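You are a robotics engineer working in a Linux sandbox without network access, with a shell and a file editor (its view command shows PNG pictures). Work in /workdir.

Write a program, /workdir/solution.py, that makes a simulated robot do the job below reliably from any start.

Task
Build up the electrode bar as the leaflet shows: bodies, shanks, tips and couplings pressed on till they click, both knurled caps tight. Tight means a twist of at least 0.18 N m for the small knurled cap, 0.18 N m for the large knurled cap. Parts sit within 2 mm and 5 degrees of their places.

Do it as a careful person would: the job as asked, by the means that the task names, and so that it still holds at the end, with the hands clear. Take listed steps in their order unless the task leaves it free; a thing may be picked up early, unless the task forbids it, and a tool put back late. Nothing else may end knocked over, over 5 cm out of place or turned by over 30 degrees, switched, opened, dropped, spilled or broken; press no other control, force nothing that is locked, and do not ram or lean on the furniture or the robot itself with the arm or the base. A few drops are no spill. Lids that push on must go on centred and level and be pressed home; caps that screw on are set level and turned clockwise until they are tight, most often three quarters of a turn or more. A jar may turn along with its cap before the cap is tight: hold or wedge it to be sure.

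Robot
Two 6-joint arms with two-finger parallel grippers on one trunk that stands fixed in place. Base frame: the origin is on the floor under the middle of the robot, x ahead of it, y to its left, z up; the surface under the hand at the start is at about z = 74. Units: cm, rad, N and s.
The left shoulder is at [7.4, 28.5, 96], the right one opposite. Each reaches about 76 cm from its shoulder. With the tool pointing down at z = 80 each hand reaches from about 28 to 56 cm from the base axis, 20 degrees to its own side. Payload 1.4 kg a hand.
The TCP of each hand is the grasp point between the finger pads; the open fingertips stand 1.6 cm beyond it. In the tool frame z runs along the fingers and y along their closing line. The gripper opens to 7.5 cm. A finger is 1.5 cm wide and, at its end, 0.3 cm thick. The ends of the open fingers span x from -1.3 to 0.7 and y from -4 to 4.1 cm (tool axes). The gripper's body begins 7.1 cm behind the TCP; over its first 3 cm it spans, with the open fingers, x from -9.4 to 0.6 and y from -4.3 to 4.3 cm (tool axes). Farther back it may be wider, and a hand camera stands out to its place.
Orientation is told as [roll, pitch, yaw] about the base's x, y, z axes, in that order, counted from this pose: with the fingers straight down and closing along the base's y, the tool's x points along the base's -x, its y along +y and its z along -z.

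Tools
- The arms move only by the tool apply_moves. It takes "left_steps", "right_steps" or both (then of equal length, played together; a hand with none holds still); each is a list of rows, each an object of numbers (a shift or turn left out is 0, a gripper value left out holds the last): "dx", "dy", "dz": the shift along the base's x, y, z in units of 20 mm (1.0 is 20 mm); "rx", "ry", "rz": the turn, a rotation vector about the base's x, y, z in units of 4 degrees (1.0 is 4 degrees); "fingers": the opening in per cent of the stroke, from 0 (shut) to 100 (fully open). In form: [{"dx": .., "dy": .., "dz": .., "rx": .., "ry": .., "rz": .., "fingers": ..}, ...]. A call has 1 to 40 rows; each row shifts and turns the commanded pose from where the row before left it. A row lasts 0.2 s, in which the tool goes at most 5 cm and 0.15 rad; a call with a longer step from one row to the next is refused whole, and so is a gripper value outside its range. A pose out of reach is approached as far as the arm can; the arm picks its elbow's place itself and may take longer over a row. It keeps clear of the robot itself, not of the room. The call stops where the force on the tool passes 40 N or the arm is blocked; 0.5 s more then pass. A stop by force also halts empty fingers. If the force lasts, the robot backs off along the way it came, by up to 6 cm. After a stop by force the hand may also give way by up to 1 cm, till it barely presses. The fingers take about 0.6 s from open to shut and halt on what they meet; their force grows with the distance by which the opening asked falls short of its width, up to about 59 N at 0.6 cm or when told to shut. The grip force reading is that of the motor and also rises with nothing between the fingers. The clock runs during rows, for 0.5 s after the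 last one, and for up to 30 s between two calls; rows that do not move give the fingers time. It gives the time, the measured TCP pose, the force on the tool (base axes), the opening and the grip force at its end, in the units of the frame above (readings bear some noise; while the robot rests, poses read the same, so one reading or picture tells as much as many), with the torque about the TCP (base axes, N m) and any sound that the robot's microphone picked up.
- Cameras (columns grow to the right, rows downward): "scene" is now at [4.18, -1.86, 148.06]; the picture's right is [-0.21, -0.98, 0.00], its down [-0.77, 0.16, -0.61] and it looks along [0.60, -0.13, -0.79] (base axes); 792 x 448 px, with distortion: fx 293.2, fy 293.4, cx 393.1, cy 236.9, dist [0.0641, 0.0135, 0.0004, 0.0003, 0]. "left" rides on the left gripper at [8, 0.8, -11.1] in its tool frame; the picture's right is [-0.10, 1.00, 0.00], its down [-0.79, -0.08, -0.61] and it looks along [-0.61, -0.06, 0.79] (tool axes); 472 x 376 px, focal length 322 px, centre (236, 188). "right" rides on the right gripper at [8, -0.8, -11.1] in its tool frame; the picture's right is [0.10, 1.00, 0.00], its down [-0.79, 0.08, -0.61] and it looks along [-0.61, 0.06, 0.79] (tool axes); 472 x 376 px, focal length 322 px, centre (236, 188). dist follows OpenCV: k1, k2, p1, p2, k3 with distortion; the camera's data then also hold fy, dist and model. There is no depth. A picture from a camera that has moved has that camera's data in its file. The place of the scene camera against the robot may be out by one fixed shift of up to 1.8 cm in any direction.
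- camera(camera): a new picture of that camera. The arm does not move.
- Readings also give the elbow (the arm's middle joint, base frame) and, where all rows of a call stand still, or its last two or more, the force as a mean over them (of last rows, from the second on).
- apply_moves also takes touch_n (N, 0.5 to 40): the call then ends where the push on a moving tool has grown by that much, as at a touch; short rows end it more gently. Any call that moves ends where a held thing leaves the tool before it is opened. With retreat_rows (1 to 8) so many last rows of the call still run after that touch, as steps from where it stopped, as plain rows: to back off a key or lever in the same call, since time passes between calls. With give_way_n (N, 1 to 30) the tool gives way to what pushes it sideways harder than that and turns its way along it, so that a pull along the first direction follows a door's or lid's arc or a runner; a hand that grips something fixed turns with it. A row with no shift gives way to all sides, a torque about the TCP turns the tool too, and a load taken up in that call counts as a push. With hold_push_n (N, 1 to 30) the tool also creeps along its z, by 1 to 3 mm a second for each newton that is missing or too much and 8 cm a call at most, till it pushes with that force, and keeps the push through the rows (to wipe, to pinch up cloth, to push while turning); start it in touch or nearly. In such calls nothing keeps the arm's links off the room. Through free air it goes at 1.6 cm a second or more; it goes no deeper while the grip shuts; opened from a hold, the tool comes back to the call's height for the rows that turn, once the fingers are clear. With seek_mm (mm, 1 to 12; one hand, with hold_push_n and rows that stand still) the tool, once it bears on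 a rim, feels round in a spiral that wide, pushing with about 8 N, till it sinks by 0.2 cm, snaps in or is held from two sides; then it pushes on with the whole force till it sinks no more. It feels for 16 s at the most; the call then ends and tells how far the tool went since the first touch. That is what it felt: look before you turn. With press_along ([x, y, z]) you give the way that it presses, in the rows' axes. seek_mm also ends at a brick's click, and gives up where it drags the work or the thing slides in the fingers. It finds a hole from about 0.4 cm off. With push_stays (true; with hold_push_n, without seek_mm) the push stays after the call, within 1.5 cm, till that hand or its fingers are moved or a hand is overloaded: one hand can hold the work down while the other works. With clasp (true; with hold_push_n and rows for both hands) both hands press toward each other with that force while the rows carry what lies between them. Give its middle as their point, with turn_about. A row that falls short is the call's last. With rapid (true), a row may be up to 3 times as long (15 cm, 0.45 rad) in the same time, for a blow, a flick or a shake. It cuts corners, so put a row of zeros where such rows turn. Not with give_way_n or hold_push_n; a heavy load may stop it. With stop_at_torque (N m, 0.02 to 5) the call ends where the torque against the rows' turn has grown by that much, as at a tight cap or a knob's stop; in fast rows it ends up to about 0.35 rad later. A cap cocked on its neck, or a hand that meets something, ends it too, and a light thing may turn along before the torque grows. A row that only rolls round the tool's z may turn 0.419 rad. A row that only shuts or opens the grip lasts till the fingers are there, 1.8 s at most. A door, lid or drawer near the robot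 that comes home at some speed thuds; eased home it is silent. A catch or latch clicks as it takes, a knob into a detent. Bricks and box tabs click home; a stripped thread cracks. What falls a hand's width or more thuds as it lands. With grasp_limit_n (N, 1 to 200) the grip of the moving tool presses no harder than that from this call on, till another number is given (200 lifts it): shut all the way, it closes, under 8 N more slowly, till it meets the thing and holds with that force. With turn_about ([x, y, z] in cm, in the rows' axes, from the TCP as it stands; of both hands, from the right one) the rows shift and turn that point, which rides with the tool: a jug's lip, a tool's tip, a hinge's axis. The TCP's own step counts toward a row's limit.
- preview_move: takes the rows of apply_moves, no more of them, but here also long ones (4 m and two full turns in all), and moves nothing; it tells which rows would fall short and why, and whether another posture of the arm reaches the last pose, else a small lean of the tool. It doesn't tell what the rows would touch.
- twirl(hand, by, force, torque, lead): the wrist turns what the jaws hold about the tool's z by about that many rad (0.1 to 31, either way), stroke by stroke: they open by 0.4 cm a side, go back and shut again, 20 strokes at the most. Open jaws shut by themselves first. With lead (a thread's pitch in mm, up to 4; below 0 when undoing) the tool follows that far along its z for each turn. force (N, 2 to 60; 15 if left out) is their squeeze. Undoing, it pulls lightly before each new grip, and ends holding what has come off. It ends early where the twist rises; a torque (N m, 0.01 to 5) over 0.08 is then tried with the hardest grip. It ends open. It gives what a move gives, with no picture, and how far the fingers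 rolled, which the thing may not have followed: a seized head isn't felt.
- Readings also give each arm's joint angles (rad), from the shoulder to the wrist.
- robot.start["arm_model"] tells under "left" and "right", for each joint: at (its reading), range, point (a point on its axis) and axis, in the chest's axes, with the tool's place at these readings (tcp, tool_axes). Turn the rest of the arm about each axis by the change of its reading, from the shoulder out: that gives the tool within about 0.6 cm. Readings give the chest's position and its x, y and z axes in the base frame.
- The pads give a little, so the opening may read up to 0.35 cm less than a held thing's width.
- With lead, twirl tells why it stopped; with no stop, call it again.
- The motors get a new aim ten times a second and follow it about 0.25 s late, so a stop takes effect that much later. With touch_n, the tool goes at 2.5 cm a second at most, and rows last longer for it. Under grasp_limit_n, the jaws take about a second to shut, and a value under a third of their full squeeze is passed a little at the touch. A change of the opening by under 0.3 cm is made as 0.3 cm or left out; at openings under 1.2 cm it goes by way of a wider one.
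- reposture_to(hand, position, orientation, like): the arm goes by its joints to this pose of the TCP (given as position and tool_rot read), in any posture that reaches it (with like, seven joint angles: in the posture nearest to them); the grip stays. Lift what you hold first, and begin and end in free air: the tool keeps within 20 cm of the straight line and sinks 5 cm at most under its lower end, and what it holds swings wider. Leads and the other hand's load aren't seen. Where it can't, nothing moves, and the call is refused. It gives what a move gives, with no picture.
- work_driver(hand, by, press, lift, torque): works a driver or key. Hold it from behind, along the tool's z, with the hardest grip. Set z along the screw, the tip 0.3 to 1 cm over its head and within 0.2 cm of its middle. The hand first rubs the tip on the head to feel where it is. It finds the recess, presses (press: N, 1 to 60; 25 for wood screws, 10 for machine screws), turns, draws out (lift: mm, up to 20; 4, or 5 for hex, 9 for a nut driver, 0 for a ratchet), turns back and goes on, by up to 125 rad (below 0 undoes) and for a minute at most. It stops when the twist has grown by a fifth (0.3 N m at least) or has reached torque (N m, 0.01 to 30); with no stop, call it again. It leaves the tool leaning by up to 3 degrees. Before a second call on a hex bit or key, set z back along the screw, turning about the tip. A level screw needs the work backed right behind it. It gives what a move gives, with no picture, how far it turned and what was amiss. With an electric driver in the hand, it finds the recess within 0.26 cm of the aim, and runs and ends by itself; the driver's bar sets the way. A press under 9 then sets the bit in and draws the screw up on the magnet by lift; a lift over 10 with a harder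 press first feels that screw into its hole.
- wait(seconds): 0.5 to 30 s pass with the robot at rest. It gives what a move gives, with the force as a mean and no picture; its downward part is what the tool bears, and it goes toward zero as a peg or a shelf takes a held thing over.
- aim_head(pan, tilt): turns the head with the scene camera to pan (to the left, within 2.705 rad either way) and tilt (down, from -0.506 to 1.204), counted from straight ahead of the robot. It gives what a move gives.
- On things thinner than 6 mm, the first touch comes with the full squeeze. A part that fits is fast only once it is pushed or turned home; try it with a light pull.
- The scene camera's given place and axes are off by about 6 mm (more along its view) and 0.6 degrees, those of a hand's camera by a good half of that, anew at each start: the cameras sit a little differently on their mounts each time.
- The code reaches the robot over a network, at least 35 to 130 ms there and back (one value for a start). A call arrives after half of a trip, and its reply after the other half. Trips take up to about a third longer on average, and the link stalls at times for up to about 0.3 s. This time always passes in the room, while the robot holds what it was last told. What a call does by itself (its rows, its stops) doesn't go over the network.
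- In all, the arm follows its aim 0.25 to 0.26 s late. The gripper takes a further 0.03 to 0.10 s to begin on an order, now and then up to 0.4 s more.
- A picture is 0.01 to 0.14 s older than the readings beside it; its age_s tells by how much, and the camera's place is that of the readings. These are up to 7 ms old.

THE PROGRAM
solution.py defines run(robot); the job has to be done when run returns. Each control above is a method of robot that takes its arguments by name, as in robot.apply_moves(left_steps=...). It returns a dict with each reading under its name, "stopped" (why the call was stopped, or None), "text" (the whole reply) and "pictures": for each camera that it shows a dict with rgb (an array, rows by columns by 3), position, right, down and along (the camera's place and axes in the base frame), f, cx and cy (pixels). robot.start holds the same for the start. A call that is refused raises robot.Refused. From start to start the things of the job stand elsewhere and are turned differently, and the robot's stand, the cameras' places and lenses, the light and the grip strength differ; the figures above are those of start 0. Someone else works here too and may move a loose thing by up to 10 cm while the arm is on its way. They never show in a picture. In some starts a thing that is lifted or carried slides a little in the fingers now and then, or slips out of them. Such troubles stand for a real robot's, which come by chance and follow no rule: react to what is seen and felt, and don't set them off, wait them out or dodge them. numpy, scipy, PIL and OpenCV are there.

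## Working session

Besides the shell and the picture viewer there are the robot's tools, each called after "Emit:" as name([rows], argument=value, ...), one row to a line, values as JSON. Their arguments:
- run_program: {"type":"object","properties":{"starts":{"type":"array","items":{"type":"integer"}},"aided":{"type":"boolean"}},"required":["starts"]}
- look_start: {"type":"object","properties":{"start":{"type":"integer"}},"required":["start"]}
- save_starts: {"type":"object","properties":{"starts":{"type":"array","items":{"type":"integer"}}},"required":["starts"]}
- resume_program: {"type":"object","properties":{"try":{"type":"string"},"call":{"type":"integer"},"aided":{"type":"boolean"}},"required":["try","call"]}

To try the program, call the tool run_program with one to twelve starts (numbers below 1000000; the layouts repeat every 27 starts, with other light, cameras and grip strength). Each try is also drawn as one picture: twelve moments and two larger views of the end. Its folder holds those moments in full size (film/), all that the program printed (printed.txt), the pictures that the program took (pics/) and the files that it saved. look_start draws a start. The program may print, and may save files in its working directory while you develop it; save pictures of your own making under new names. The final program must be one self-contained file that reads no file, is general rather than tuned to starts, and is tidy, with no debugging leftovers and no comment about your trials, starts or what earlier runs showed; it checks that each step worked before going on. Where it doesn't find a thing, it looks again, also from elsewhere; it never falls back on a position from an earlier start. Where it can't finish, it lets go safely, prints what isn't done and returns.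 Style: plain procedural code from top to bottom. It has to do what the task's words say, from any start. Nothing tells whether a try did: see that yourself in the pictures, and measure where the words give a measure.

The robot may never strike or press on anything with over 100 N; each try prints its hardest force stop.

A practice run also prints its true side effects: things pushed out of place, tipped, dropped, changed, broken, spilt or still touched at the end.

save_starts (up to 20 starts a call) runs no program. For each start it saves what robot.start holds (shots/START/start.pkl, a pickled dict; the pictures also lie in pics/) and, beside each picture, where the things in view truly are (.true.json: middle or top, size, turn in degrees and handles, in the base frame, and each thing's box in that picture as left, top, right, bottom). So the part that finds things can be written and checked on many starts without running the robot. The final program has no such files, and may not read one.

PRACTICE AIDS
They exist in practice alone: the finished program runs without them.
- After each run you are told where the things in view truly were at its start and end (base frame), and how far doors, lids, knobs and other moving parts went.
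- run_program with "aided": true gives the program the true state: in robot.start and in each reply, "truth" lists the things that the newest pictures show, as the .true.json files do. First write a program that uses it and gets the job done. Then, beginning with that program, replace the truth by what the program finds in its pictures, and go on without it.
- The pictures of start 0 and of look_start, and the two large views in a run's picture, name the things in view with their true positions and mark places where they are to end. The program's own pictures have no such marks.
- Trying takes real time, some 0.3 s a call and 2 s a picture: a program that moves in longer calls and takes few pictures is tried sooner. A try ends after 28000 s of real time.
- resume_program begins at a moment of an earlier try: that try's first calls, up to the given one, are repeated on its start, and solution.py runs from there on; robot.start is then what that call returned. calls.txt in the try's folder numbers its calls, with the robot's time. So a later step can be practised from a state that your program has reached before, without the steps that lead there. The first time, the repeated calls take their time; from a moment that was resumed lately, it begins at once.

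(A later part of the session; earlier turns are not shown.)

```bash
cd /workdir && cat src/p4_room.py src/p5_plan.py
```

```text
# ---------------------------------------------------------------------------------------------- room to move

MAP_CORNER, MAP_CELL, MAP_SIZE = np.array([10.0, -85.0]), 0.2, (450, 800)
MAP_RINGS = np.array([0, 0.2, 0.4, 0.6, 1.0, 1.4, 2.0])


def surface(piece, spacing):
    """Points spread over a convex piece."""
    shares = np.array([(i, j, 12 - i - j) for i in range(13) for j in range(13 - i)]) / 12
    points = np.vstack([piece, (shares @ piece[ConvexHull(piece).simplices]).reshape(-1, 3)])
    kept = []
    while len(points):
        kept.append(points[0])
        points = points[np.linalg.norm(points - points[0], axis=1) > 0.8 * spacing]
    return np.array(kept)


def hand_point_table():
    """Points on the shut hand: x, y, z, the side to which they open, and the room that they need."""
    rows = []
    for i, piece in enumerate(hand_pieces(0, True)):
        spacing, margin = ((0.55, 0.12), (1.2, 0.4), (2.0, 0.7))[min(i // 2, 2)]
        rows += [(*point, (1 - 2 * (i % 2)) * (i < 6), margin) for point in surface(piece, spacing)]
    return np.array(rows)


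HAND_POINTS = hand_point_table()


def hand_points(gap):
    return HAND_POINTS[:, :3] + np.outer(HAND_POINTS[:, 3], [0, gap / 2, 0]), HAND_POINTS[:, 4]


def carried(pos, rot, points):
    """Points given in a frame, for one pose of it or an array of poses."""
    return pos[..., None, :] + points @ np.swapaxes(rot, -1, -2)


def map_bench(without=()):
    """Maps the height of all that stands on the bench, and the highest within some distances."""
    heights = np.zeros(MAP_SIZE, np.float32)
    standing = [thing for thing in THINGS.values() if thing['state'] not in ('lost', 'held') and thing['name'] not in without]
    for piece in bar_pieces() + [piece for thing in standing for piece in pieces_of(dict(thing, sunk=0.0))]:
        cells = (piece[:, :2] - MAP_CORNER) / MAP_CELL
        low, high = np.clip([np.floor(cells.min(0)), np.ceil(cells.max(0)) + 1], 0, MAP_SIZE).astype(int)
        places = np.stack(np.meshgrid(*map(np.arange, low, high), indexing='ij'), -1) * MAP_CELL + MAP_CORNER
        sides, faces = ConvexHull(piece[:, :2]).equations, ConvexHull(piece).equations
        faces = faces[faces[:, 2] > 0.05]
        inside = (places @ sides[:, :2].T + sides[:, 2] < 0.05).all(-1)
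        top = ((places @ faces[:, :2].T + faces[:, 3]) / -faces[:, 2]).min(-1)
        window = heights[low[0]:high[0], low[1]:high[1]]
        window[:] = np.maximum(window, top * inside)
    WORLD['heights'] = np.stack([grown(heights, round(ring / MAP_CELL)) for ring in MAP_RINGS], -1)


def heights_at(points):
    index = np.clip(np.rint((points[..., :2] - MAP_CORNER) / MAP_CELL).astype(int), 0, np.array(MAP_SIZE) - 1)
    return index[..., 0], index[..., 1]


def room_of(points, margins):
    """For each set of points, how much more room it has than it needs: to the things, and to the bench."""
    rows, columns = heights_at(points)
    near = points[..., 2] < WORLD['heights'][rows, columns, -1] + 2
    above = np.maximum(points[near][:, 2:] - WORLD['heights'][rows[near], columns[near]], 0)
    distance = np.full(near.shape, 2.0)
    distance[near] = np.hypot(above, np.r_[0, MAP_RINGS[1:] + MAP_RINGS[:-1]] / 2).min(1)
    return (distance - margins).min(-1), (points[..., 2] - TABLE - margins).min(-1)


def hand_room(pos, rot, gap, load=None):
    points, margins = hand_points(gap)
    if load is not None:
        extra = carried(*load['grasp'], np.vstack(load['pieces'])[::3])
        points, margins = np.vstack([points, extra]), np.r_[margins, np.full(len(extra), 0.3)]
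    return room_of(carried(pos, rot, points), margins)


def room_between_hands(pos, rot, gap, other_gap):
    """The spare room of a hand at poses given in the other hand's tool frame."""
    points, margins = hand_points(gap)
    points = carried(pos, rot, points).astype(np.float32)
    planes = [np.unique(ConvexHull(piece).equations.round(4), axis=0).astype(np.float32) for piece in hand_pieces(other_gap, True)]
    return (np.min([(points @ faces[:, :3].T + faces[:, 3]).max(-1) for faces in planes], axis=0) - margins).min(-1)


def room_between_arms(hand, q, other_q):
    """The spare room between the arms' links."""
    links = []
    for name, angles in ((hand, q), (OTHER[hand], other_q)):
        _, rot, joints, _ = true_chain(name, angles)
        ends = np.vstack([joints[1:5], joints[4] + 6 * rot[:, 2]])
        links.append(np.vstack([np.linspace(a, b, 5) for a, b in zip(ends, ends[1:])]))
    return np.linalg.norm(links[0][:, None] - links[1], axis=2).min() - 13


def relative(frame, pos, rot):
    """Poses as seen from a frame."""
    return (pos - frame[0]) @ frame[1], frame[1].T @ rot


def compose(frame, pos, rot):
    return frame[0] + (frame[1] @ pos[..., None])[..., 0], frame[1] @ rot


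def inverted(pos, rot):
    return -pos @ rot, rot.T


def backed(pos, rot, distance):
    """Tool poses drawn back along the fingers."""
    return pos - distance * rot[..., 2], rot


def room_on_the_way(hand, stations, gap):
    """The spare room at the poses that the hand passes as its joints move evenly from station to station."""
    other = ARM[OTHER[hand]]
    angles = [readings_for(hand, *station) for station in stations]
    angles = np.vstack([np.linspace(a, b, int(np.abs(b - a).max() / 0.04) + 2) for a, b in zip(angles, angles[1:])])
    pos, rot = (np.array(column) for column in zip(*(true_chain(hand, q)[:2] for q in angles)))
    room = np.minimum(*hand_room(pos, rot, gap, THINGS.get(ARM[hand]['held'])))
    if np.linalg.norm(pos - pose(OTHER[hand])[0], axis=1).min() < 50:
        room = np.minimum(room, room_between_hands(*relative(pose(OTHER[hand]), pos, rot), gap, other['gap']))
    return np.minimum(room, [room_between_arms(hand, q, other['q']) for q in angles])


def parking(hand):
    return np.array([20, 48 * SIDE[hand], 100.0]), tool_rotation(0.5 * SIDE[hand])


def lifted(hand, station):
    """Stations above or behind a station that the arm reaches, the nearest first."""
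    pos, rot = station
    inward = unit(np.array([6, 30 * SIDE[hand], pos[2]]) - pos)
    options = [pos + shift for shift in (6 * UP, -6 * rot[:, 2], 6 * UP + 5 * inward, 12 * UP + 4 * inward, 10 * UP + 12 * inward)]
    return [[]] + [[(option, rot)] for option in options if ease(hand, option, rot) > -0.2]


def travel(hand, pos, rot, gap=None):
    """Takes the hand to a pose by a way that is clear."""
    start, goal = pose(hand), (pos, rot)
    wide = max(ARM[hand]['gap'], gap or 0)
    home = [(np.array([30, 22 * SIDE[hand], 96.0]), tool_rotation(-0.3 * SIDE[hand]))]
    ways = [first + between + last for between in ([], home) for first in lifted(hand, start) for last in lifted(hand, goal)]
    best = (-np.inf, [])
    for way in sorted(ways, key=lambda way: len(way) + 3 * any(station is home[0] for station in way)):
        room = room_on_the_way(hand, [start, *way, goal], wide)
        needed = np.minimum(1.0, np.minimum(room[0] + 0.15 * np.arange(len(room)), room[-1] + 0.15 * np.arange(len(room))[::-1]))
        best = max(best, ((room - needed).min(), way), key=lambda option: option[0])
        if best[0] > -0.1:
            break
    if best[0] < -0.8:
        raise Trouble(f'the {hand} hand has no clear way')
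    angles = [ARM[hand]['q']] + [readings_for(hand, *station) for station in (*best[1], goal)]
    ARM[hand]['trim'] = np.zeros(6)
    must(play(hand, [step for a, b in zip(angles, angles[1:]) for step in jointwise(hand, a, b)] + [command_for(hand, angles[-1])], gap))


def park(hand):
    if np.linalg.norm(pose(hand)[0] - parking(hand)[0]) > 4:
        travel(hand, *parking(hand))


def viewpoint(hand, points, distance, earlier=(), gap=0.0):
    """The tool pose from which the hand's camera shows these points best, and from another side than before."""
    yaw, lean, roll, ray = (a.ravel() for a in np.meshgrid(np.arange(-160, 161, 16), np.arange(-24, 49, 12), (-15, 0, 15), (0.25, 0.45)))
    rot = tool_rotation(*np.radians([yaw, lean, roll]))
    rays = (rot @ np.stack([-np.sin(ray), 0 * ray, np.cos(ray)], -1)[..., None])[..., 0]
    mount, target = ARM[hand]['mount'], points.mean(0)
    rot, rays, far = np.tile(rot, (3, 1, 1)), np.tile(rays, (3, 1)), np.repeat([1, 1.25, 1.6], len(rot))
    eyes = target - distance * far[:, None] * rays
    pos = eyes - rot @ mount[0]
    reached = (ease(hand, pos, rot) > 0.2) & (pos[:, 0] > 20)
    pos, rot, rays, far, eyes = (a[reached] for a in (pos, rot, rays, far, eyes))
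    camera = dict(WORLD['lens'][hand], pos=mount[0], rot=mount[1])
    mask = grown(paint(np.zeros(camera['size'], np.uint8), camera, hand_pieces(gap, False)), 10)
    shown = unmasked(mask, project(camera, (points - pos[:, None]) @ rot))
    for step in (1.5, 3, 5):
        between = points + step * unit(eyes[:, None] - points)
        shown &= between[..., 2] > WORLD['heights'][(*heights_at(between), 0)]
    cost = 5 * (1 - shown.mean(1)) + 2 * (far - 1) + 3 * np.maximum(0.8 + rays[:, 2], 0)
    cost += 0.15 * np.linalg.norm(readings_for(hand, pos, rot) - ARM[hand]['q'], axis=1)
    for view in earlier:
        cost += 1.2 * np.exp(-(np.linalg.norm(rays - unit(target - view['pos']), axis=1) / 0.4) ** 2)
        cost += 0.5 * np.exp(-(np.linalg.norm(rot[:, :, 1] - view['tools'][view['name']][1][:, 1], axis=1) / 0.7) ** 2) if view['name'] == hand else 0
    for i in np.argsort(cost)[:200]:
        if min(hand_room(pos[i], rot[i], max(gap, 3), THINGS.get(ARM[hand]['held']))) > 1.0 and pos[i][2] > TABLE + 7:
            return pos[i], rot[i]
    raise Trouble(f'the {hand} hand finds no place to look from')


# ---------------------------------------------------------------------------------------------- planning

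BACK_OFF = 3.5
REGRIP_COST = 2.0
SLANTS = np.radians([0, 10, 20, 30, 40, 48, 55, 68, 90, 112, 125, -12, -25, -40, -48, -55, -68, -90, -112, -125])
ALL_ROUND = np.radians(np.arange(0, 360, 10))
PAD = np.array([[0.5, 0, 1.6], [-0.65, 0, 1.6], [-3.1, 0, -1.2], [0.6, 0, -1.2]])


def grip_drum(thing):
    """The stretch of a part that the fingers take: its low end, its high end and its radius."""
    return thing['drums'][-1] - [0, 0.4, 0] if 'pin' in thing['name'] else max(thing['drums'], key=lambda drum: drum[2])


def grasps_of(thing):
    """The ways to hold a part: its pose in the tool frame, the slant of its axis there, and a cost."""
    low, high, radius = grip_drum(thing)
    axis_points = np.arange(low + 0.025, high, 0.05)
    grasps = []
    for slant in SLANTS:
        rot = about(1, slant + np.pi)
        across = rot[:, 0] * np.sign(rot[2, 0])
        overhang = ((PAD[:2] - [-0.15, 0, 1.6]) @ across).max()
        steep = abs(slant) > 0.8
        for beyond in np.unique(np.minimum((0.85, 0.6, 0.35), thing['radius'] - 0.15)) if steep else (0.7,):
            options = []
            for level in np.arange(high + 0.2, low - 0.1, -max(0.25, (high - low) / 12)):
                pos = np.array([-0.15, 0, 1.6 - ((beyond - overhang) / across[2] if steep else 0.62)]) - level * rot[:, 2]
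                x, _, z = (pos + axis_points[:, None] * rot[:, 2]).T
                touching = axis_points[(z < 1.6) & (x < 0.5) & (x > -0.6 - 0.9 * (1.55 - z))]
                clear = 'pin' not in thing['name'] or ((PAD - pos) @ rot[:, 2]).min() > low + 0.1
                if len(touching) >= (12 if radius > 0.5 else 6) and touching.max() - level < 2.6 and clear:
                    cost = 2.5 * max(0, 1.35 - 0.05 * len(touching))
                    cost += steep * (0.2 * abs(touching.mean() - thing['length'] / 2) + 2 * max(0.7 - beyond, 0))
                    options.append(dict(pose=(pos, rot), slant=slant, level=level, cost=cost))
            if options:
                best = int(np.argmin([option['cost'] + 0.01 * abs(option['level'] - high + 1.2) for option in options]))
                grasps += [options[i] for i in sorted({0, best // 3, 2 * best // 3, best, (best + len(options)) // 2})]
    return grasps


def holds(hand, thing, places, grasps, lift, turns=ALL_ROUND):
    """For each place of a part, each grasp and each turn round its axis: the cost, the tool's pose and the opening."""
    frames = np.array([axis_frame(rot[:, 2]) for _, rot in places])[:, None, None] @ about(2, turns)
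    shift, spin = (np.array(column)[:, None] for column in zip(*(inverted(*grasp['pose']) for grasp in grasps)))
    pos, rot = compose((np.array([pos for pos, _ in places])[:, None, None], frames), shift, spin)
    cost, gaps = np.full(pos.shape[:3], np.inf), np.zeros(pos.shape[:3])
    index = np.nonzero((rot[..., 2, 2] < -0.5) & (np.abs(rot[..., 2, 1]) < 0.4))
    spare_reach = np.minimum(ease(hand, pos[index], rot[index]), ease(hand, pos[index] + lift * UP, rot[index]) + 0.1)
    index, spare_reach = tuple(i[spare_reach > 0] for i in index), spare_reach[spare_reach > 0]
    p, r = pos[index], rot[index]
    base = 2 * np.maximum(1 - spare_reach, 0) ** 2 + 2 * (1 + r[:, 2, 2]) + 6 * r[:, 2, 1] ** 2
    todo = np.ones(len(p), bool)
    for spare, extra in ((1.3, 0), (0.7, 0.8)):
        gap = max(2 * grip_drum(thing)[2] + spare, 1.3)
        things, bench = np.full((2, len(p)), -1.0)
        things[todo], bench[todo] = hand_room(p[todo], r[todo], gap)
        clear = (things > 0) & (bench > 0)
        things[clear] = np.minimum(things[clear], hand_room(*backed(p[clear], r[clear], 0.5 * BACK_OFF), gap)[0])
        total = base + extra + 5 * np.maximum(0.6 - things, 0) ** 2 + 3 * np.maximum(0.25 - bench, 0)
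        better = (things > 0) & (bench > 0) & (total < cost[index])
        chosen = tuple(i[better] for i in index)
        cost[chosen], gaps[chosen] = total[better], gap
        todo = (bench > 0) & (things > -0.4) & (things < 0.3)
    return dict(hand=hand, grasps=grasps, cost=cost + np.array([[grasp['cost']] for grasp in grasps]), pos=pos, rot=rot, gap=gaps)


def hold_in(table, place, grasp, turn_index=None):
    """One hold out of a table, at its best turn unless one is given."""
    at = place, grasp, table['cost'][place, grasp].argmin() if turn_index is None else turn_index
    return dict(hand=table['hand'], grasp=table['grasps'][grasp], cost=table['cost'][at], gap=table['gap'][at],
                tool=(table['pos'][at], table['rot'][at]))


def free_places(thing):
    """The part at poses in which it could rest on the bench with room round it, and a cost for each."""
    grid = np.stack(np.meshgrid(np.arange(27, 68, 3.0), np.arange(-57, 57, 3.0)), -1).reshape(-1, 2)
    inside = -(grid @ WORLD['floor'][:, :2].T + WORLD['floor'][:, 2]).max(1)
    taken = cv2.distanceTransform((WORLD['heights'][..., 0] == 0).astype(np.uint8), cv2.DIST_L2, 3) * MAP_CELL
    room = taken[heights_at(grid)] - thing['length'] / 2
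    costs = 0.2 * np.maximum(5 - inside, 0) + 0.25 * np.maximum(4 - room, 0) + 0.008 * np.linalg.norm(grid - middle_of(thing)[:2], axis=1)
    spots = [i for i in np.argsort(costs) if inside[i] > 0 and room[i] > 1.5][:90]
    stands = thing['rot'][2, 2] > 0.8 and 'tube' not in thing['name']
    rests = thing['rests'][:1] if stands else thing['rests'][1::2]
    places = [placed(thing, np.r_[grid[i], TABLE + height], rot) for i in spots for rot, height in rests]
    return places, np.repeat(costs[spots], len(rests)), ALL_ROUND[::2] if stands else np.radians([90, -90])


def lever(pos, rot):
    """How far the wrist's first joint is to the side of a tool that pushes down."""
    return np.linalg.norm((rot @ (WRIST_TO_TCP + [0, 0, WRIST]))[..., :2], axis=-1)


def pressing_hold(thing):
    """The hold in which a part on the bar is best pushed down."""
    map_bench([thing['name']])
    grasps, options = [grasp for grasp in grasps_of(thing) if abs(grasp['slant']) < 0.9], []
    for hand in ARM:
        table = holds(hand, thing, [(thing['pos'], thing['rot'])], grasps, 0)
        table['cost'] += 0.25 * lever(table['pos'], table['rot'])
        options.append(hold_in(table, 0, table['cost'][0].min(1).argmin()))
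    return min(options, key=lambda hold: hold['cost'])


def turning_hold(thing):
    """The hold from which a cap is best turned clockwise, and the angle of the stroke."""
    map_bench([thing['name']])
    grasps, options = [grasp for grasp in grasps_of(thing) if abs(grasp['slant']) < 0.6], []
    for hand in ARM:
        table = holds(hand, thing, [(thing['pos'], thing['rot'])], grasps, 0)
        for steps in (3, 6, 9, 12):
            worst = np.max([np.roll(table['cost'][0], i, 1) for i in range(steps + 1)], axis=0)
            worst += np.array([[2 * abs(grasp['slant']) + 12 / steps] for grasp in grasps])
            hold = hold_in(table, 0, *np.unravel_index(worst.argmin(), worst.shape))
            options.append((dict(hold, cost=worst.min()), ALL_ROUND[steps]))
    return min(options, key=lambda option: option[0]['cost'])


def plan(thing, seat, holder):
    """The next leg of the cheapest way to get a part to its seat: the hold that takes it, the one that leaves it, and where."""
    map_bench([thing['name']])
    grasps = grasps_of(thing)
    if holder:
        grasps.append(dict(pose=thing['grasp'], slant=np.inf, level=0.0, cost=0.0))
    picks = [holds(hand, thing, [(thing['pos'], thing['rot'])], grasps, thing['sunk'] + 2) for hand in ARM]
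    finals = [holds(hand, thing, [(seat['pos'], seat['rot'])], grasps, seat['entries'][0] + 1.5) for hand in ARM]
    pick_cost, final_cost = (np.array([table['cost'][0].min(1) for table in tables]) for tables in (picks, finals))
    if holder:
        pick_cost[:] = np.inf
        pick_cost[list(ARM).index(holder), -1] = 0
    h, g = np.unravel_index(np.argmin(pick_cost + final_cost), pick_cost.shape)
    best = dict(cost=pick_cost[h, g] + final_cost[h, g], pick=hold_in(picks[h], 0, g), drop=hold_in(finals[h], 0, g), place=None)
    if best['cost'] < pick_cost.min() + final_cost.min() + REGRIP_COST + 1 or np.isinf(pick_cost.min()):
        return best
    places, place_cost, turns = free_places(thing)
    if not places:
        return best
    resting = np.min([holds(hand, thing, [(place['pos'], place['rot']) for place in places[::7]], grasps, 2, turns)['cost'].min((0, 2))
                      for hand in ARM], axis=0)
    slants = np.array([grasp['slant'] for grasp in grasps])
    scores = [np.where(slants == slant, cost + resting, np.inf) for cost in (*pick_cost, *final_cost) for slant in set(slants)]
    useful = sorted({int(score.argmin()) for score in scores if np.isfinite(score.min())})
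    if not useful:
        return best
    tables = [holds(hand, thing, [(place['pos'], place['rot']) for place in places], [grasps[g] for g in useful], 2, turns) for hand in ARM]
    rest_cost = np.array([table['cost'].min(2) for table in tables])
    to_go = (rest_cost + final_cost[:, None, useful]).min((0, 2))
    for _ in range(3):
        leaving = rest_cost + (to_go + place_cost)[:, None] + REGRIP_COST
        to_go = np.minimum(to_go, (rest_cost + leaving.min(1, keepdims=True)).min((0, 2)))
    total = leaving + pick_cost[:, None, useful]
    h, p, g = np.unravel_index(np.argmin(total), total.shape)
    if total[h, p, g] < best['cost']:
        best = dict(cost=total[h, p, g], pick=hold_in(picks[h], 0, useful[g]), drop=hold_in(tables[h], p, g), place=places[p])
    return best
```

```bash
cd /workdir && cat src/p6_look.py dev_x1.py dev_m.py harness.py
```

```text
# ---------------------------------------------------------------------------------------------- looking round

def wake(robot):
    WORLD.update(robot=robot, lens={}, clicks=0)
    for name, shape in SHAPES.items():
        THINGS[name] = dict(shape, name=name, state='lost', pos=np.zeros(3), rot=np.eye(3), sunk=0.0)
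    for hand in SIDE:
        ARM[hand] = dict(offset=np.zeros(6), shift=np.zeros(3), slack=np.zeros(6), trim=np.zeros(6), mount=nominal_mount(hand),
                         sightings=[], calibrated=False, held=None, weight=0.0, bearing=np.zeros(3))
    note(robot.start)
    for hand, arm in ARM.items():
        arm['command'] = arm['read']
        view = make_view(hand, robot.start['pictures'][hand])
        WORLD['lens'][hand] = dict(f=view['f'], centre=view['centre'], dist=None, size=view['image'].shape[:2])
        fit_mount(hand, [view])


def look(hand, points, distance, earlier=(), gap=0.0):
    """Takes a picture of these points with an empty hand."""
    station = viewpoint(hand, points, distance, earlier, gap)
    park(OTHER[hand])
    travel(hand, *station, gap)
    stay(hand, 1)
    return photograph(hand)


def patch(middle, half):
    """Points on the bench round a place."""
    steps = np.linspace(-half, half, 5)
    return np.array([(middle[0] + x, middle[1] + y, TABLE + 1.5) for x in steps for y in steps])


def nearer_hand(point):
    return 'left' if point[1] > 0 else 'right'


def find_furniture(scene):
    """Finds the leaflet and the holders in a picture from the head, which is first lined up with the bar."""
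    camera = camera_on_bar(scene)
    fit_bar(camera, arm_mask(scene), (8, 6, 4, 3, 2, 2), spread(1.5, 1.5, 1.5, .01, .01, .01))
    scene['pos'], scene['rot'] = compose(WORLD['bar'], camera['pos'], camera['rot'])
    for name in FURNITURE:
        THINGS[name]['state'] = 'lost'
    for name in FURNITURE:
        search([name], [scene])
    map_bench()


def calibrate_hand(hand):
    """Looks at the bar from several sides to learn where the hand truly is. Gives the pictures."""
    arm, views = ARM[hand], []
    line = np.stack(np.meshgrid((-3, 3), np.linspace(-16, 16, 9), [BAR_TOP]), -1).reshape(-1, 3)
    for distance, gap in ((33, 7.5), (28, 1.4), (26, 3.5), (26, 1.4), (30, 1.4), (34, 1.4)):
        near = line[line[:, 1] * SIDE[hand] > (-20 if distance > 29 else -5)]
        views.append(look(hand, carried(*WORLD['bar'], near), distance, views, gap))
        fit_mount(hand, views)
        place_view(views[-1])
        sight_bar(views[-1], arm_mask(views[-1], 6))
        calibrate()
        arm['calibrated'] = len(arm['sightings']) > 1
        if len(arm['sightings']) > 3:
            return views
    raise Trouble(f"the {hand} hand can't be calibrated")


def sweep(hand):
    """Pictures of the bench on this hand's side."""
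    middle = WORLD['bar'][0]
    places = ((62, 8), (64, 26), (58, 44), (38, 42), (38, 24), (35, 6))
    return [look(hand, patch((x, middle[1] + y * SIDE[hand]), 10), 31) for x, y in places]


def survey():
    """Calibrates both hands and finds everything on the bench."""
    for hand in ('right', 'left'):
        must(play(hand, jointwise(hand, ARM[hand]['q'], readings_for(hand, *parking(hand)))))
    note(WORLD['robot'].aim_head(pan=-0.1, tilt=0.98))
    scene = photograph('scene')
    find_bar(scene)
    find_furniture(scene)
    views = []
    for hand in ARM:
        views += calibrate_hand(hand)
        find_furniture(scene)
        views += sweep(hand)
    for view in views:
        place_view(view)
    for name in FURNITURE:
        THINGS[name].update(settle(THINGS[name], views + [scene]))
    search(list(STEPS), views)
    found = [middle_of(thing)[:2] for thing in THINGS.values() if thing['state'] == 'loose' and thing['name'] != 'leaflet']
    WORLD['floor'] = ConvexHull(np.vstack(found + [bar_pieces()[1][:, :2]])).equations
    map_bench()


def lost_parts():
    return [name for name in STEPS if THINGS[name]['state'] == 'lost']


def find_again(thing):
    """Looks for a lost part where it was last, then round that place, then all over the bench."""
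    last = middle_of(THINGS['black holder'] if 'tube' in thing['name'] and not thing['pos'].any() else thing)
    views = []
    for half, distance in ((6, 22), (12, 32), (12, 32)) if last[0] > 20 else ():
        views.append(look(nearer_hand(last), patch(last, half), distance, views))
        search(lost_parts(), views)
        if thing['state'] != 'lost':
            return
    for hand in (nearer_hand(last), OTHER[nearer_hand(last)]):
        search(lost_parts(), sweep(hand))
        if thing['state'] != 'lost':
            return
    raise Trouble(f"the {thing['name']} is nowhere to be seen")


def examine(thing):
    """Takes close looks at a loose part, till it is plain how it lies."""
    views = []
    map_bench()
    for _ in range(3):
        points = np.vstack(pieces_of(thing))[::7]
        views.append(look(nearer_hand(points[0]), points + 0.3 * UP, 19, views))
        found = settle(thing, views)
        print('  examine', fmt(middle_of(found)), 'fit %.2f seen %.2f lead %.2f' % (found['fit'], found['seen'], found['lead']), off_truth(found), snap(views[-1], found))  #D
        if found['fit'] > 0.5 and found['seen'] > 0.4:
            thing.update(found)
            if found['lead'] > 0.1:
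                return
        elif found['seen'] > 0.4:
            break
    if found['fit'] <= 0.5:
        thing['state'] = 'lost'
        search(lost_parts(), views)
        raise Trouble(f"the {thing['name']} isn't where it was")


def save(tag):
    import pickle
    pickle.dump((WORLD['robot'].n, {k: v for k, v in WORLD.items() if k not in ('robot', 'heights')}, ARM, THINGS), open(f"state_{tag.replace(' ', '_')}.pkl", 'wb')); open('saved.txt', 'a').write(f"{tag} {WORLD['robot'].n}\n")
def load(robot, path):
    import pickle
    n, w, a, t = pickle.load(open(path, 'rb')); WORLD.update(w, robot=robot); ARM.update(a); THINGS.update(t); robot.n = n; open('base.txt', 'w').write(str(n))
    for name, thing in THINGS.items(): thing.update(SHAPES[name])
    for name in STEPS:
        if THINGS[name]['state'] in ('mounted', 'set'): THINGS[name].update(seat_of(name))
    WORLD.setdefault('clicks', 0); note(robot.start); map_bench()
def fmt(v): return '(' + ' '.join(('%.2f' % x if abs(x) < 9.9 else '%.1f' % x) for x in np.ravel(v)) + ')'
def show(hand, tag, target=None):
    p, r = pose(hand); a = ARM[hand]
    print(f"  #{WORLD['robot'].n}", tag, fmt(p) if target is None else 'err ' + fmt(p - target[0]) + ' %.1fdeg' % np.degrees(np.linalg.norm(turn_vector(r @ target[1].T))), 'gap', a['gap'])
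def true_of(name):
    w = name.split()
    return [t for t in WORLD['robot'].truth or [] if t['name'].split()[-1] == w[-1] and (w[-1] == 'tip' or t['name'].split()[0] == w[0])]
def off_truth(thing):
    c = true_of(thing['name']); m = middle_of(thing)
    if not c: return ''
    u = min(c, key=lambda u: np.linalg.norm(u['centre'] - m))
    return 'T[%s t%.0f/%d]' % (' '.join('%.2f' % x for x in m - u['centre']), np.degrees(angle_between(thing['rot'][:, 2], UP)), u['tilt'])
def snap(view, thing, half=4.0, size=240):
    import os
    os.makedirs('snap', exist_ok=True)
    m = middle_of(thing); c = project(view, m); r = max(half, .7 * thing['extent']) * view['f'] / np.linalg.norm(m - view['pos']); k = size / (2 * r)
    M = np.array([[-k, 0, size / 2 + k * c[0]], [0, -k, size / 2 + k * c[1]]])
    im = cv2.warpAffine(np.clip(view['image'], 0, 255).astype(np.uint8), M, (size, size), flags=cv2.INTER_CUBIC)
    for p in outline(view, thing)[1]: cv2.circle(im, tuple(int(round(x)) for x in M @ np.r_[p, 1]), 0, (255, 0, 255), 1)
    cv2.imwrite('snap/%04d.png' % WORLD['robot'].n, im[..., ::-1])
    import pickle
    pickle.dump(({k: v for k, v in view.items() if k not in ('image', 'colours')}, {k: v for k, v in WORLD.items() if k not in ('robot', 'heights')}, ARM, THINGS, thing, WORLD['robot'].truth), open('snap/%04d.pkl' % WORLD['robot'].n, 'wb'))
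    return '#%d' % WORLD['robot'].n
def described(leg):
    def d(h): return '%s s%.0f l%.1f c%.1f yaw%.0f' % (h['hand'][0], np.degrees(h['grasp']['slant']), h['grasp']['level'], h['cost'], np.degrees(np.arctan2(-h['tool'][1][1, 0], -h['tool'][1][0, 0])))
    return '%.1f %s -> %s %s' % (leg['cost'], d(leg['pick']), d(leg['drop']), '' if leg['place'] is None else fmt(middle_of(leg['place'])))
def report():
    for h, a in ARM.items(): print(h, len(a['sightings']), fmt(np.degrees(a['offset'])), fmt(a['shift']), fmt(a['mount'][0]))
    print('bar', fmt(WORLD['bar'][0]), fmt(np.degrees(turn_vector(WORLD['bar'][1]))), 'lost', lost_parts())
def x_do(names):
    for name in names:
        print('==', name, 't', WORLD['robot'].t)
        if not mount(THINGS[name]): print('GAVE UP'); break
        save(name)
def force_command(hand, q, F, point, M=np.zeros(3)):
    pos, rot, points, axes = true_chain(hand, q)
    tau = np.cross(axes, point - points) @ np.asarray(F, float) / 100 + axes @ M
    return forward(hand, q + tau / JOINT_STIFFNESS)
def screw(thing):
    hold, stroke = turning_hold(thing)
    print('  turning', hold['hand'], np.degrees(hold['grasp']['slant']), hold['grasp']['level'], hold['cost'], np.degrees(stroke))
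    hand = hold['hand']; arm = ARM[hand]; photograph(hand); arm['command'] = arm['read']
    pos0, rot0 = pose(hand); axis = middle_of(thing); arm['bearing'] = (axis - pos0) @ rot0
    def T():
        t = true_of(thing['name'])[0]; b = true_of(thing['name'].replace('cap', 'body'))
        return f"{t['centre']}/{t['tilt']}/{t['yaw']:.0f} {t['foot_top_z'][0]} body {b[0]['yaw'] if b else ''}"
    def at(a): tw = about(2, -a); return axis + tw @ (pos0 - axis), tw @ rot0
    for k in range(8):
        arm['weight'] = -4; last = 0; a = 0
        while a < stroke - .01:
            a += np.radians(15 if abs(last) < .12 else 2)
            c = command_for(hand, readings_for(hand, *at(a)))
            r = play(hand, [c] * 3); last = r[hand + '_moment'][2]
            print(k, '%.0f' % np.degrees(a), '%.1f' % -np.degrees(turn_vector(pose(hand)[1] @ rot0.T)[2]), fmt(arm['force']), fmt(r[hand + '_moment']), '%.2f' % (pose(hand)[0] - pos0)[2], T())
            if r['stopped'] or r.get('heard') or abs(last) > 1.6: return
        arm['weight'] = 0; pos0 = pos0 + (pose(hand)[0] - pos0)[2] * UP
        play(hand, [command_for(hand, arm['q'])]); stay(hand, 1, hold['gap'])
        follow(hand, [at(b) for b in np.linspace(stroke, 0, 12)]); reach(hand, pos0, rot0, .15); stay(hand, 1, 0.0)
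def main(robot):
    load(robot, '/workdir/runs/022_start1/state_small_cap_set.pkl')
    screw(THINGS['small cap'])


def run(robot):
    import sys, pickle, time, traceback
    np.set_printoptions(precision=2, suppress=True, linewidth=200)
    real = sys.stdout; sys.stdout = open('out.txt', 'w', buffering=1); t0 = time.time()
    f = open('log.pkl', 'wb'); pickle.dump(('start', {}, robot.start), f)
    class Proxy:
        Refused = robot.Refused; start = robot.start; n = 0; truth = robot.start.get('truth'); t = 0
        def __getattr__(s, name):
            def g(**k):
                r = getattr(robot, name)(**k); s.n += 1
                pickle.dump((name, k, r), f); f.flush()
                if r.get('truth'): s.truth = r['truth']
                s.t = r.get('time', s.t)
                ex = [l for l in r['text'].split('\n') if not l.startswith(('time', 'left_', 'right_', 'chest', 'head', 'left joints', 'right joints', 'taken', 'stops so far'))]
                if ex: print(f'   !! #{s.n} t={s.t}', name, {a: b for a, b in k.items() if 'steps' not in a}, ex)
                return r
            return g
    try:
        main(Proxy())
    except Exception:
        print(traceback.format_exc()); print('CRASH', file=real)
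    print('real', round(time.time() - t0), 'cpu', round(time.process_time())); sys.stdout = real
```

```bash
cd /workdir && cat src/p2_cam.py
```

```text
# ---------------------------------------------------------------------------------------------- pictures

FINGER_OUTLINE = np.array([[-4.54, 0.175, -3.04], [-0.757, -0.02, 1.31], [0.45, 0.013, 1.665], [0.545, 0.265, 1.63],
                           [0.62, 0.754, -1.208], [0.64, 1.733, -3.606]])


def nominal_mount(hand):
    """The pose of a hand's camera in its tool frame, by design."""
    s = SIDE[hand]
    axes = [[-0.0975 * s, 0.9952, 0], [-0.7872, -0.077 * s, -0.6118], [-0.6089, -0.0596 * s, 0.791]]
    return np.array([8.04, 0.79 * s, -11.03]), nearest_rotation(np.array(axes).T)


def make_view(name, picture):
    """A picture with its camera's pose and the state of the hands."""
    axes = nearest_rotation(np.array([picture['right'], picture['down'], picture['along']], float).T)
    view = dict(name=name, pos=np.array(picture['position'], float), rot=axes, f=picture['f'],
                centre=np.array([picture['cx'], picture['cy']]) - 0.5, dist=picture.get('dist'),
                image=cv2.GaussianBlur(picture['rgb'].astype(np.float32), (0, 0), 0.6),
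                hands={hand: (arm['q'] + arm['slack'], arm['gap']) for hand, arm in ARM.items()})
    place_view(view)
    return view


def place_view(view):
    """Sets the hands' and the camera's poses by the present calibration."""
    view['tools'] = {hand: true_chain(hand, q)[:2] for hand, (q, _) in view['hands'].items()}
    if view['name'] in ARM:
        pos, rot = view['tools'][view['name']]
        mount_pos, mount_rot = ARM[view['name']]['mount']
        view['pos'], view['rot'] = pos + rot @ mount_pos, rot @ mount_rot


def photograph(name):
    return make_view(name, WORLD['robot'].camera(camera=name)['pictures'][name])


def project(view, points):
    local = (points - view['pos']) @ view['rot']
    flat = local[..., :2] / np.maximum(local[..., 2:], 0.5)
    if view['dist'] is not None:
        r2 = np.minimum((flat ** 2).sum(-1, keepdims=True), 4)
        flat = flat * (1 + view['dist'][0] * r2 + view['dist'][1] * r2 ** 2)
    return flat * view['f'] + view['centre']


def at_height(view, pixels, height):
    """The points at this height that the pixels show."""
    bent = flat = (np.asarray(pixels, float) - view['centre']) / view['f']
    for _ in range(0 if view['dist'] is None else 6):
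        r2 = (flat ** 2).sum(-1, keepdims=True)
        flat = bent / (1 + view['dist'][0] * r2 + view['dist'][1] * r2 ** 2)
    rays = np.concatenate([flat, np.ones(flat.shape[:-1] + (1,))], -1) @ view['rot'].T
    return view['pos'] + rays * ((height - view['pos'][2]) / np.minimum(rays[..., 2:], -0.02))


def sample(image, pixels):
    grid = pixels.reshape(len(pixels), -1, 2).astype(np.float32)
    values = cv2.remap(image, grid[..., 0], grid[..., 1], cv2.INTER_LINEAR, borderMode=cv2.BORDER_REPLICATE)
    return values.reshape(pixels.shape[:-1] + image.shape[2:])


def unmasked(mask, pixels):
    """Which pixels lie in the picture and off the mask."""
    inside = ((pixels > 2) & (pixels < np.array(mask.shape[::-1]) - 3)).all(-1)
    index = np.rint(pixels * inside[..., None]).astype(int)
    return inside & (mask[index[..., 1], index[..., 0]] == 0)


def paint(mask, view, pieces, value=1):
    """Fills the outlines of convex pieces, each given by its corners."""
    for piece in pieces:
        piece = piece[(piece - view['pos']) @ view['rot'][:, 2] > 1]
        if len(piece) > 2:
            corners = np.rint(np.clip(project(view, piece), -3000, 3000) * 8).astype(np.int32)
            cv2.fillConvexPoly(mask, cv2.convexHull(corners), value, shift=3)
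    return mask


def grown(mask, pixels):
    return cv2.dilate(mask, cv2.getStructuringElement(cv2.MORPH_ELLIPSE, (2 * pixels + 1,) * 2))


def box_corners(low, high):
    return np.array([[x, y, z] for x in (low[0], high[0]) for y in (low[1], high[1]) for z in (low[2], high[2])], float)


def hand_pieces(gap, with_camera):
    """The gripper as convex pieces in its tool frame."""
    tip = np.array([[0.45, 0, 1.6], [-0.65, 0, 1.6], [0.45, 0.3, 1.6], [-0.65, 0.3, 1.6]])
    knee = np.array([[0.62, 0, -1.2], [-3.1, 0, -1.2], [0.62, 0.76, -1.2], [-3.1, 0.76, -1.2]])
    root = np.array([[0.7, 0, -5.8], [-7.4, 0, -5.8], [0.7, 2.7, -5.8], [-7.4, 2.7, -5.8]])
    foot = box_corners((-9.4, 0, -9), (0.3, 2.7, -7.2))
    pieces = [(np.vstack(pair) + [0, gap / 2, 0]) * [1, s, 1]
              for pair in ((tip, knee), (knee, root), (root, foot)) for s in (1, -1)]
    pieces += [box_corners((-9.4, -5.2, -11), (0.3, 5.2, -7.2)), box_corners((-9.4, -3.3, -9), (0.9, 3.3, -6.5))]
    if with_camera:
        pieces += [box_corners((-7.6, -3.2, -27), (-1.1, 3.2, -11)), box_corners((-1, -1, -12), (8, 1, -10)),
                   box_corners((6, -2.8, -14.5), (11, 2.8, -9.5))]
    return pieces


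def arm_mask(view, margin=2):
    """The pixels that show the robot."""
    mask = np.zeros(view['image'].shape[:2], np.uint8)
    for hand, (q, gap) in view['hands'].items():
        pos, rot = view['tools'][hand]
        paint(mask, view, [pos + piece @ rot.T for piece in hand_pieces(gap, hand != view['name'])])
        if hand != view['name']:
            joints = true_chain(hand, q)[2]
            cube = box_corners((-4.5,) * 3, (4.5,) * 3)
            paint(mask, view, [np.vstack([a + cube, b + cube]) for a, b in zip(joints[1:4], joints[2:5])])
    return grown(mask, margin)


def edge_normals(view, points, along, outward):
    """Where edge points lie in the picture, and their outward normals there."""
    pixels = project(view, points)
    normals = unit((project(view, points + 0.01 * along) - pixels)[:, ::-1] * [1, -1])
    return pixels, normals * np.sign(((project(view, points + 0.01 * outward) - pixels) * normals).sum(1))[:, None]


def find_edges(image, pixels, normals, reach, polarity):
    """How far along each normal the best edge lies, and its strength. The colour must change by the polarity."""
    offsets = np.arange(-reach - 1, reach + 1.01, 0.5)
    line = pixels[:, None] + offsets[:, None] * normals[:, None]
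    aside = (normals[:, ::-1] * [1, -1])[:, None]
    profile = (sample(image, line) + sample(image, line + aside) + sample(image, line - aside)) / 3
    change, offsets = profile[:, 2:] - profile[:, :-2], offsets[1:-1]
    size = np.linalg.norm(change, axis=2) * ((change * polarity[:, None]).sum(2) >= 0)
    peaks = np.zeros_like(size)
    peaks[:, 1:-1] = size[:, 1:-1] * (size[:, 1:-1] >= size[:, 2:]) * (size[:, 1:-1] > size[:, :-2])
    best = np.argmax(np.minimum(peaks, 25) * np.exp(-(offsets / reach) ** 2), 1).clip(1, len(offsets) - 2)
    a, b, c = (size[np.arange(len(best)), best + i] for i in (-1, 0, 1))
    return offsets[best] + 0.25 * np.clip((a - c) / np.minimum(a - 2 * b + c, -1e-3), -1, 1), peaks[np.arange(len(best)), best]


def edge_slopes(view, points, normals, pivot):
    """How far edge points move along their normals as they are shifted, or turned about the pivot."""
    local = (points - view['pos']) @ view['rot']
    depth = local[:, 2:]
    slope = np.hstack([normals, -(normals * local[:, :2]).sum(1, keepdims=True) / depth]) * view['f'] / depth @ view['rot'].T
    return np.hstack([slope, np.cross(points - pivot, slope)])


def robust_step(slopes, shifts, strengths, reach, prior, so_far):
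    """The change of the unknowns that suits most edges, its information matrix and the share of edges that agree."""
    step = np.zeros(slopes.shape[1])
    trust = np.minimum(strengths / 12, 1) * (strengths > 3)
    for scale in np.maximum(np.array([0.5, 0.3, 0.15, 0.15]) * reach, 0.5):
        weights = 0.2 * trust / (1 + ((shifts - slopes @ step) / scale) ** 2) ** 2 / scale ** 2
        information = slopes.T @ (slopes * weights[:, None])
        step = np.linalg.solve(information + prior, slopes.T @ (weights * shifts) - prior @ so_far)
    return step, information, np.mean((np.abs(shifts - slopes @ step) < 0.9) & (strengths > 3))


def spread(*sigmas):
    return np.diag(1 / np.array(sigmas, float) ** 2)


def fit_mount(hand, views):
    """Finds how the camera sits on the hand, from where its pictures show the open fingers."""
    views = [view for view in views if view['hands'][hand][1] > 1]
    counts = (14, 4, 3, 7, 12)
    line = np.vstack([a + (b - a) * (np.arange(n)[:, None] + 0.5) / n
                      for a, b, n in zip(FINGER_OUTLINE, FINGER_OUTLINE[1:], counts)])
    along = np.repeat(np.diff(FINGER_OUTLINE, axis=0), counts, axis=0)
    inner = np.arange(len(line)) < sum(counts[:2])
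    nominal = nominal_mount(hand)

    def finger_edges(view, mount):
        gap = view['hands'][hand][1]
        seen = ~inner | (gap > 2.5)
        camera = dict(view, pos=mount[0], rot=mount[1])
        for s in (1, -1):
            points = (line[seen] + [0, gap / 2, 0]) * [1, s, 1]
            pixels = project(camera, points)
            ahead = project(camera, points + 0.01 * along[seen] * [1, s, 1]) - pixels
            yield camera, points, pixels, unit(ahead[:, ::-1] * [s, -s])

    shifts = np.stack(np.meshgrid(*[np.arange(-0.9, 0.91, 0.1)] * 3), -1).reshape(-1, 3)
    score = -8 * (shifts ** 2).sum(1)
    for view in views:
        bright = np.log(view['image'].sum(2) + 20)
        for camera, points, _, normals in finger_edges(view, nominal):
            pixels = project(camera, points - shifts[:, None])
            score += np.clip(sample(bright, pixels + 2 * normals) - sample(bright, pixels - 2 * normals), -0.3, 0.3).sum(1)
    mount = (nominal[0] + shifts[np.argmax(score)], nominal[1])
    for reach in (4, 3, 2, 2):
        found = [(-edge_slopes(camera, points, normals, mount[0]),
                  *find_edges(view['image'], pixels, normals, reach, np.ones((len(points), 3))))
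                 for view in views for camera, points, pixels, normals in finger_edges(view, mount)]
        so_far = np.r_[mount[0] - nominal[0], turn_vector(mount[1] @ nominal[1].T)]
        step, information, _ = robust_step(*map(np.concatenate, zip(*found)), reach, spread(.3, .3, .3, .004, .004, .004), so_far)
        mount = (mount[0] + step[:3], turn(step[3:]) @ mount[1])
    ARM[hand]['mount'] = mount
    ARM[hand]['mount seen'] = (so_far + step, information + spread(.3, .3, .3, .004, .004, .004))


# ---------------------------------------------------------------------------------------------- the bar

BAR_HALF = np.array([2.4, 15.66])
BAR_TOP = 4.2
PLATE_HALF = np.array([4.83, 16.52])
PLATE_TOP = 0.8
HOLES = {'IN': (13.8, 0.5), 'LONG': (9.2, 0.81), 'SMALL': (3.2, 0.81),
         'LARGE': (-3.2, 0.81), 'SHORT': (-9.2, 0.81), 'OUT': (-13.8, 0.5)}


def bar_edge_table():
    """Points on the bar's edges, each with its direction, outward side, face and colour change."""
    rows = []

    def add(a, b, outward, face, polarity):
        a, b = np.array(a, float), np.array(b, float)
        count = max(2, round(np.linalg.norm(b - a) / 0.5))
        rows.extend((a + (b - a) * (i + 0.5) / count, unit(b - a), outward, face, polarity) for i in range(count))

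    for half, z, on_top, polarity in ((BAR_HALF, BAR_TOP, True, (-1, 0, 0)), (BAR_HALF, PLATE_TOP, False, (-1, 0.5, 0.5)),
                                      (PLATE_HALF, PLATE_TOP, True, (0, 0, 0))):
        x, y = half
        for s in (1, -1):
            add((s * x, -y, z), (s * x, y, z), (s, 0, 0), UP if on_top else (s, 0, 0), polarity)
            add((-x, s * y, z), (x, s * y, z), (0, s, 0), UP if on_top else (0, s, 0), polarity)
    for y, radius in HOLES.values():
        for angle in np.arange(16) * np.pi / 8:
            out = np.array([np.cos(angle), np.sin(angle), 0])
            rows.append(([0, y, BAR_TOP] + radius * out, np.cross(UP, out), out, UP, (0, 0, 0)))
        for s in (1, -1) if radius > 0.6 else ():
            x, z = -BAR_HALF[0], 3.24 + 0.69 * s
            add((x, y - 1.83, z), (x, y + 1.83, z), (0, 0, s), (-1, 0, 0), (0, -1, -1))
            add((x, y + 1.83 * s, 2.55), (x, y + 1.83 * s, 3.93), (0, s, 0), (-1, 0, 0), (0, -1, -1))
    return np.array([[np.array(v, float) for v in row] for row in rows]).transpose(1, 0, 2)


BAR_EDGES = bar_edge_table()


def hidden_by_box(points, eye, low, high):
    rays = np.where(np.abs(eye - points) < 1e-9, 1e-9, eye - points)
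    a, b = (low - points) / rays, (high - points) / rays
    enter, leave = np.minimum(a, b).max(-1), np.maximum(a, b).min(-1)
    return (leave > enter) & (leave > 0) & (enter < 1)


def copper_evidence(view):
    """For each pixel, from -1 to 1: is it redder than the bench and the robot?"""
    log = np.log(view['image'] + 8)
    return np.clip((log[..., 0] - log[..., 1] - 0.15) * 6, -1, 1)


def camera_on_bar(view):
    """The view with its camera's pose in the bar's frame."""
    pos, rot = WORLD['bar']
    return dict(view, pos=rot.T @ (view['pos'] - pos), rot=rot.T @ view['rot'])


def aim_at_bar(camera, mask):
    """Turns an uncalibrated camera till the bar's outline covers the copper in its picture."""
    copper = cv2.resize(copper_evidence(camera) * (mask == 0), None, fx=0.25, fy=0.25, interpolation=cv2.INTER_AREA)
    corners = box_corners((*-BAR_HALF, PLATE_TOP), (*BAR_HALF, BAR_TOP))
    turns = np.stack(np.meshgrid(np.arange(-9, 10), np.arange(-9, 10), np.arange(-8, 9, 2)), -1).reshape(-1, 3)
    rots = camera['rot'] @ turn(np.radians(turns))
    scores = -0.3 * (turns ** 2).sum(1)
    for i, rot in enumerate(rots):
        outline = cv2.convexHull((4 * (project(dict(camera, rot=rot), corners) - 1.5)).astype(np.int32))
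        scores[i] += (copper * cv2.fillConvexPoly(np.zeros(copper.shape, np.uint8), outline, 1, shift=4)).sum()
    camera['rot'] = rots[np.argmax(scores)]


def fit_bar(camera, mask, reaches, prior):
    """Moves a camera, given in the bar's frame, till the bar's edges fit. Gives the agreement and the information."""
    points, along, outward, faces, polarity = BAR_EDGES
    start = camera['pos'], camera['rot']
    for reach in reaches:
        pixels, normals = edge_normals(camera, points, along, outward)
        seen = (unit(camera['pos'] - points) * faces).sum(1) > 0.2
        seen &= ~hidden_by_box(points, camera['pos'], np.r_[0.02 - BAR_HALF, 0], np.r_[BAR_HALF, BAR_TOP] - 0.02)
        seen &= unmasked(mask, pixels) & ((points - camera['pos']) @ camera['rot'][:, 2] > 3)
        if seen.sum() < 30:
            return 0.0, None
        shifts, strengths = find_edges(camera['image'], pixels[seen], normals[seen], reach, polarity[seen])
        so_far = np.r_[camera['pos'] - start[0], turn_vector(camera['rot'] @ start[1].T)]
        slopes = -edge_slopes(camera, points[seen], normals[seen], camera['pos'])
        step, information, agreement = robust_step(slopes, shifts, strengths, reach, prior, so_far)
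        camera['pos'], camera['rot'] = camera['pos'] + step[:3], turn(step[3:]) @ camera['rot']
    return agreement, information


def top_view(view, channel, height, cell):
    """A channel of the picture laid out as a map of the bench at this height, and the place of each cell."""
    x, y = np.meshgrid(np.arange(22, 100, cell), np.arange(-80, 65, cell), indexing='ij')
    places = np.stack([x, y, np.full(x.shape, float(height))], -1)
    pixels = project(view, places)
    return sample(channel.astype(np.float32), pixels) * unmasked(arm_mask(view), pixels), places


def best_rectangle(evidence, places, half, yaws):
    """The middle and the yaw of the rectangle that covers most evidence on a map, and the share that it covers."""
    cell = places[1, 0, 0] - places[0, 0, 0]
    reach = int(np.hypot(*half) / cell) + 1
    grid = np.stack(np.meshgrid(*[np.arange(-reach, reach + 1) * cell] * 2, indexing='ij'), -1)
    best = (-np.inf,)
    for yaw in yaws:
        kernel = (np.abs(grid @ about(2, yaw)[:2, :2]) < half).all(-1).astype(np.float32)
        cover = cv2.filter2D(evidence.astype(np.float32), -1, kernel / kernel.sum(), borderType=cv2.BORDER_CONSTANT)
        index = np.unravel_index(np.argmax(cover), cover.shape)
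        best = max(best, (cover[index], yaw, tuple(places[index][:2])))
    return np.array(best[2]), best[1], best[0]


def find_bar(view):
    """Finds the bar in a picture from the head."""
    evidence, places = top_view(view, copper_evidence(view), TABLE + BAR_TOP - 1, 0.4)
    middle, yaw, share = best_rectangle(evidence, places, BAR_HALF, np.radians(np.arange(-60, 61, 2)))
    if share < 0.5:
        raise Trouble("the bar isn't in view")
    WORLD['bar'] = (np.r_[middle, TABLE], about(2, yaw))


def calibrate():
    """Fits the bar's pose and each arm's joint offsets, shift and camera mount to all sightings of the bar."""
    for _ in range(3):
        bar_pos, bar_rot = WORLD['bar']
        matrix, vector = np.zeros((34, 34)), np.zeros(34)

        def add(slopes, weight, error):
            matrix[:] += slopes.T @ weight @ slopes
            vector[:] += slopes.T @ weight @ error

        unknown = np.eye(34)
        if 'floor' in WORLD:
            add(unknown[:4], spread(1e-3, 1e-3, 1e-3, 1e-4), np.zeros(4))
        add(unknown[:4], spread(3, 3, 0.05, 0.1), np.array([0, 0, TABLE - bar_pos[2], 0]))
        for i, (hand, arm) in enumerate(ARM.items()):
            joints, shift, mount = np.split(unknown[4 + 15 * i:19 + 15 * i], (6, 9))
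            nominal, (seen, information) = nominal_mount(hand), arm['mount seen']
            add(joints, spread(0.008, 0.01, 0.014, 0.05, 0.05, 0.05), -arm['offset'])
            add(mount, information, seen - np.r_[arm['mount'][0] - nominal[0], turn_vector(arm['mount'][1] @ nominal[1].T)])
            home = np.array([35, 25 * SIDE[hand], 90.0])
            pos, _, points, axes = true_chain(hand, inverse(hand, home, TOOL_DOWN))
            add(np.cross(axes, pos - points).T @ joints + shift, spread(0.6, 0.6, 0.6), home - pos)
            for q, camera_pos, camera_rot, covariance in arm['sightings']:
                pos, rot, points, axes = true_chain(hand, q)
                eye = pos + rot @ arm['mount'][0]
                measured = bar_pos + bar_rot @ camera_pos
                error = np.r_[measured - eye, turn_vector(bar_rot @ camera_rot @ (rot @ arm['mount'][1]).T)]
                slopes = np.hstack([np.cross(axes, eye - points), axes]).T @ joints + np.kron(np.eye(2), rot) @ mount
                slopes[:3] += shift - unknown[:3]
                slopes[:, 3] = -np.r_[np.cross(UP, measured - bar_pos), UP]
                both = np.kron(np.eye(2), bar_rot)
                weight = np.linalg.inv(both @ covariance @ both.T + np.diag([0.06 ** 2] * 3 + [0.0025 ** 2] * 3))
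                add(slopes, weight / (1 + error @ weight @ error / 20 * arm['calibrated']), error)
        step = np.linalg.solve(matrix, vector)
        WORLD['bar'] = (bar_pos + step[:3], about(2, step[3]) @ bar_rot)
        for arm, change in zip(ARM.values(), step[4:].reshape(2, 15)):
            arm['offset'], arm['shift'] = arm['offset'] + change[:6], arm['shift'] + change[6:9]
            arm['mount'] = (arm['mount'][0] + change[9:12], turn(change[12:]) @ arm['mount'][1])


def sight_bar(view, mask):
    """Measures a hand camera's pose against the bar and keeps the sighting. Gives that camera, or None."""
    arm = ARM[view['name']]
    camera = camera_on_bar(view)
    if arm['calibrated']:
        agreement, information = fit_bar(camera, mask, (8, 5, 3, 2, 2), spread(.5, .5, .5, .02, .02, .02))
    else:
        aim_at_bar(camera, mask)
        agreement, information = fit_bar(camera, mask, (12, 10, 8, 6, 4, 3, 2, 2), spread(1.5, 1.5, 1.5, .1, .1, .1))
    if agreement < (0.55 if 'floor' in WORLD else 0.68):
        return None
    covariance = np.linalg.inv(information + spread(2, 2, 2, .2, .2, .2))
    arm['sightings'].append((view['hands'][view['name']][0], camera['pos'], camera['rot'], covariance))
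    return camera
```

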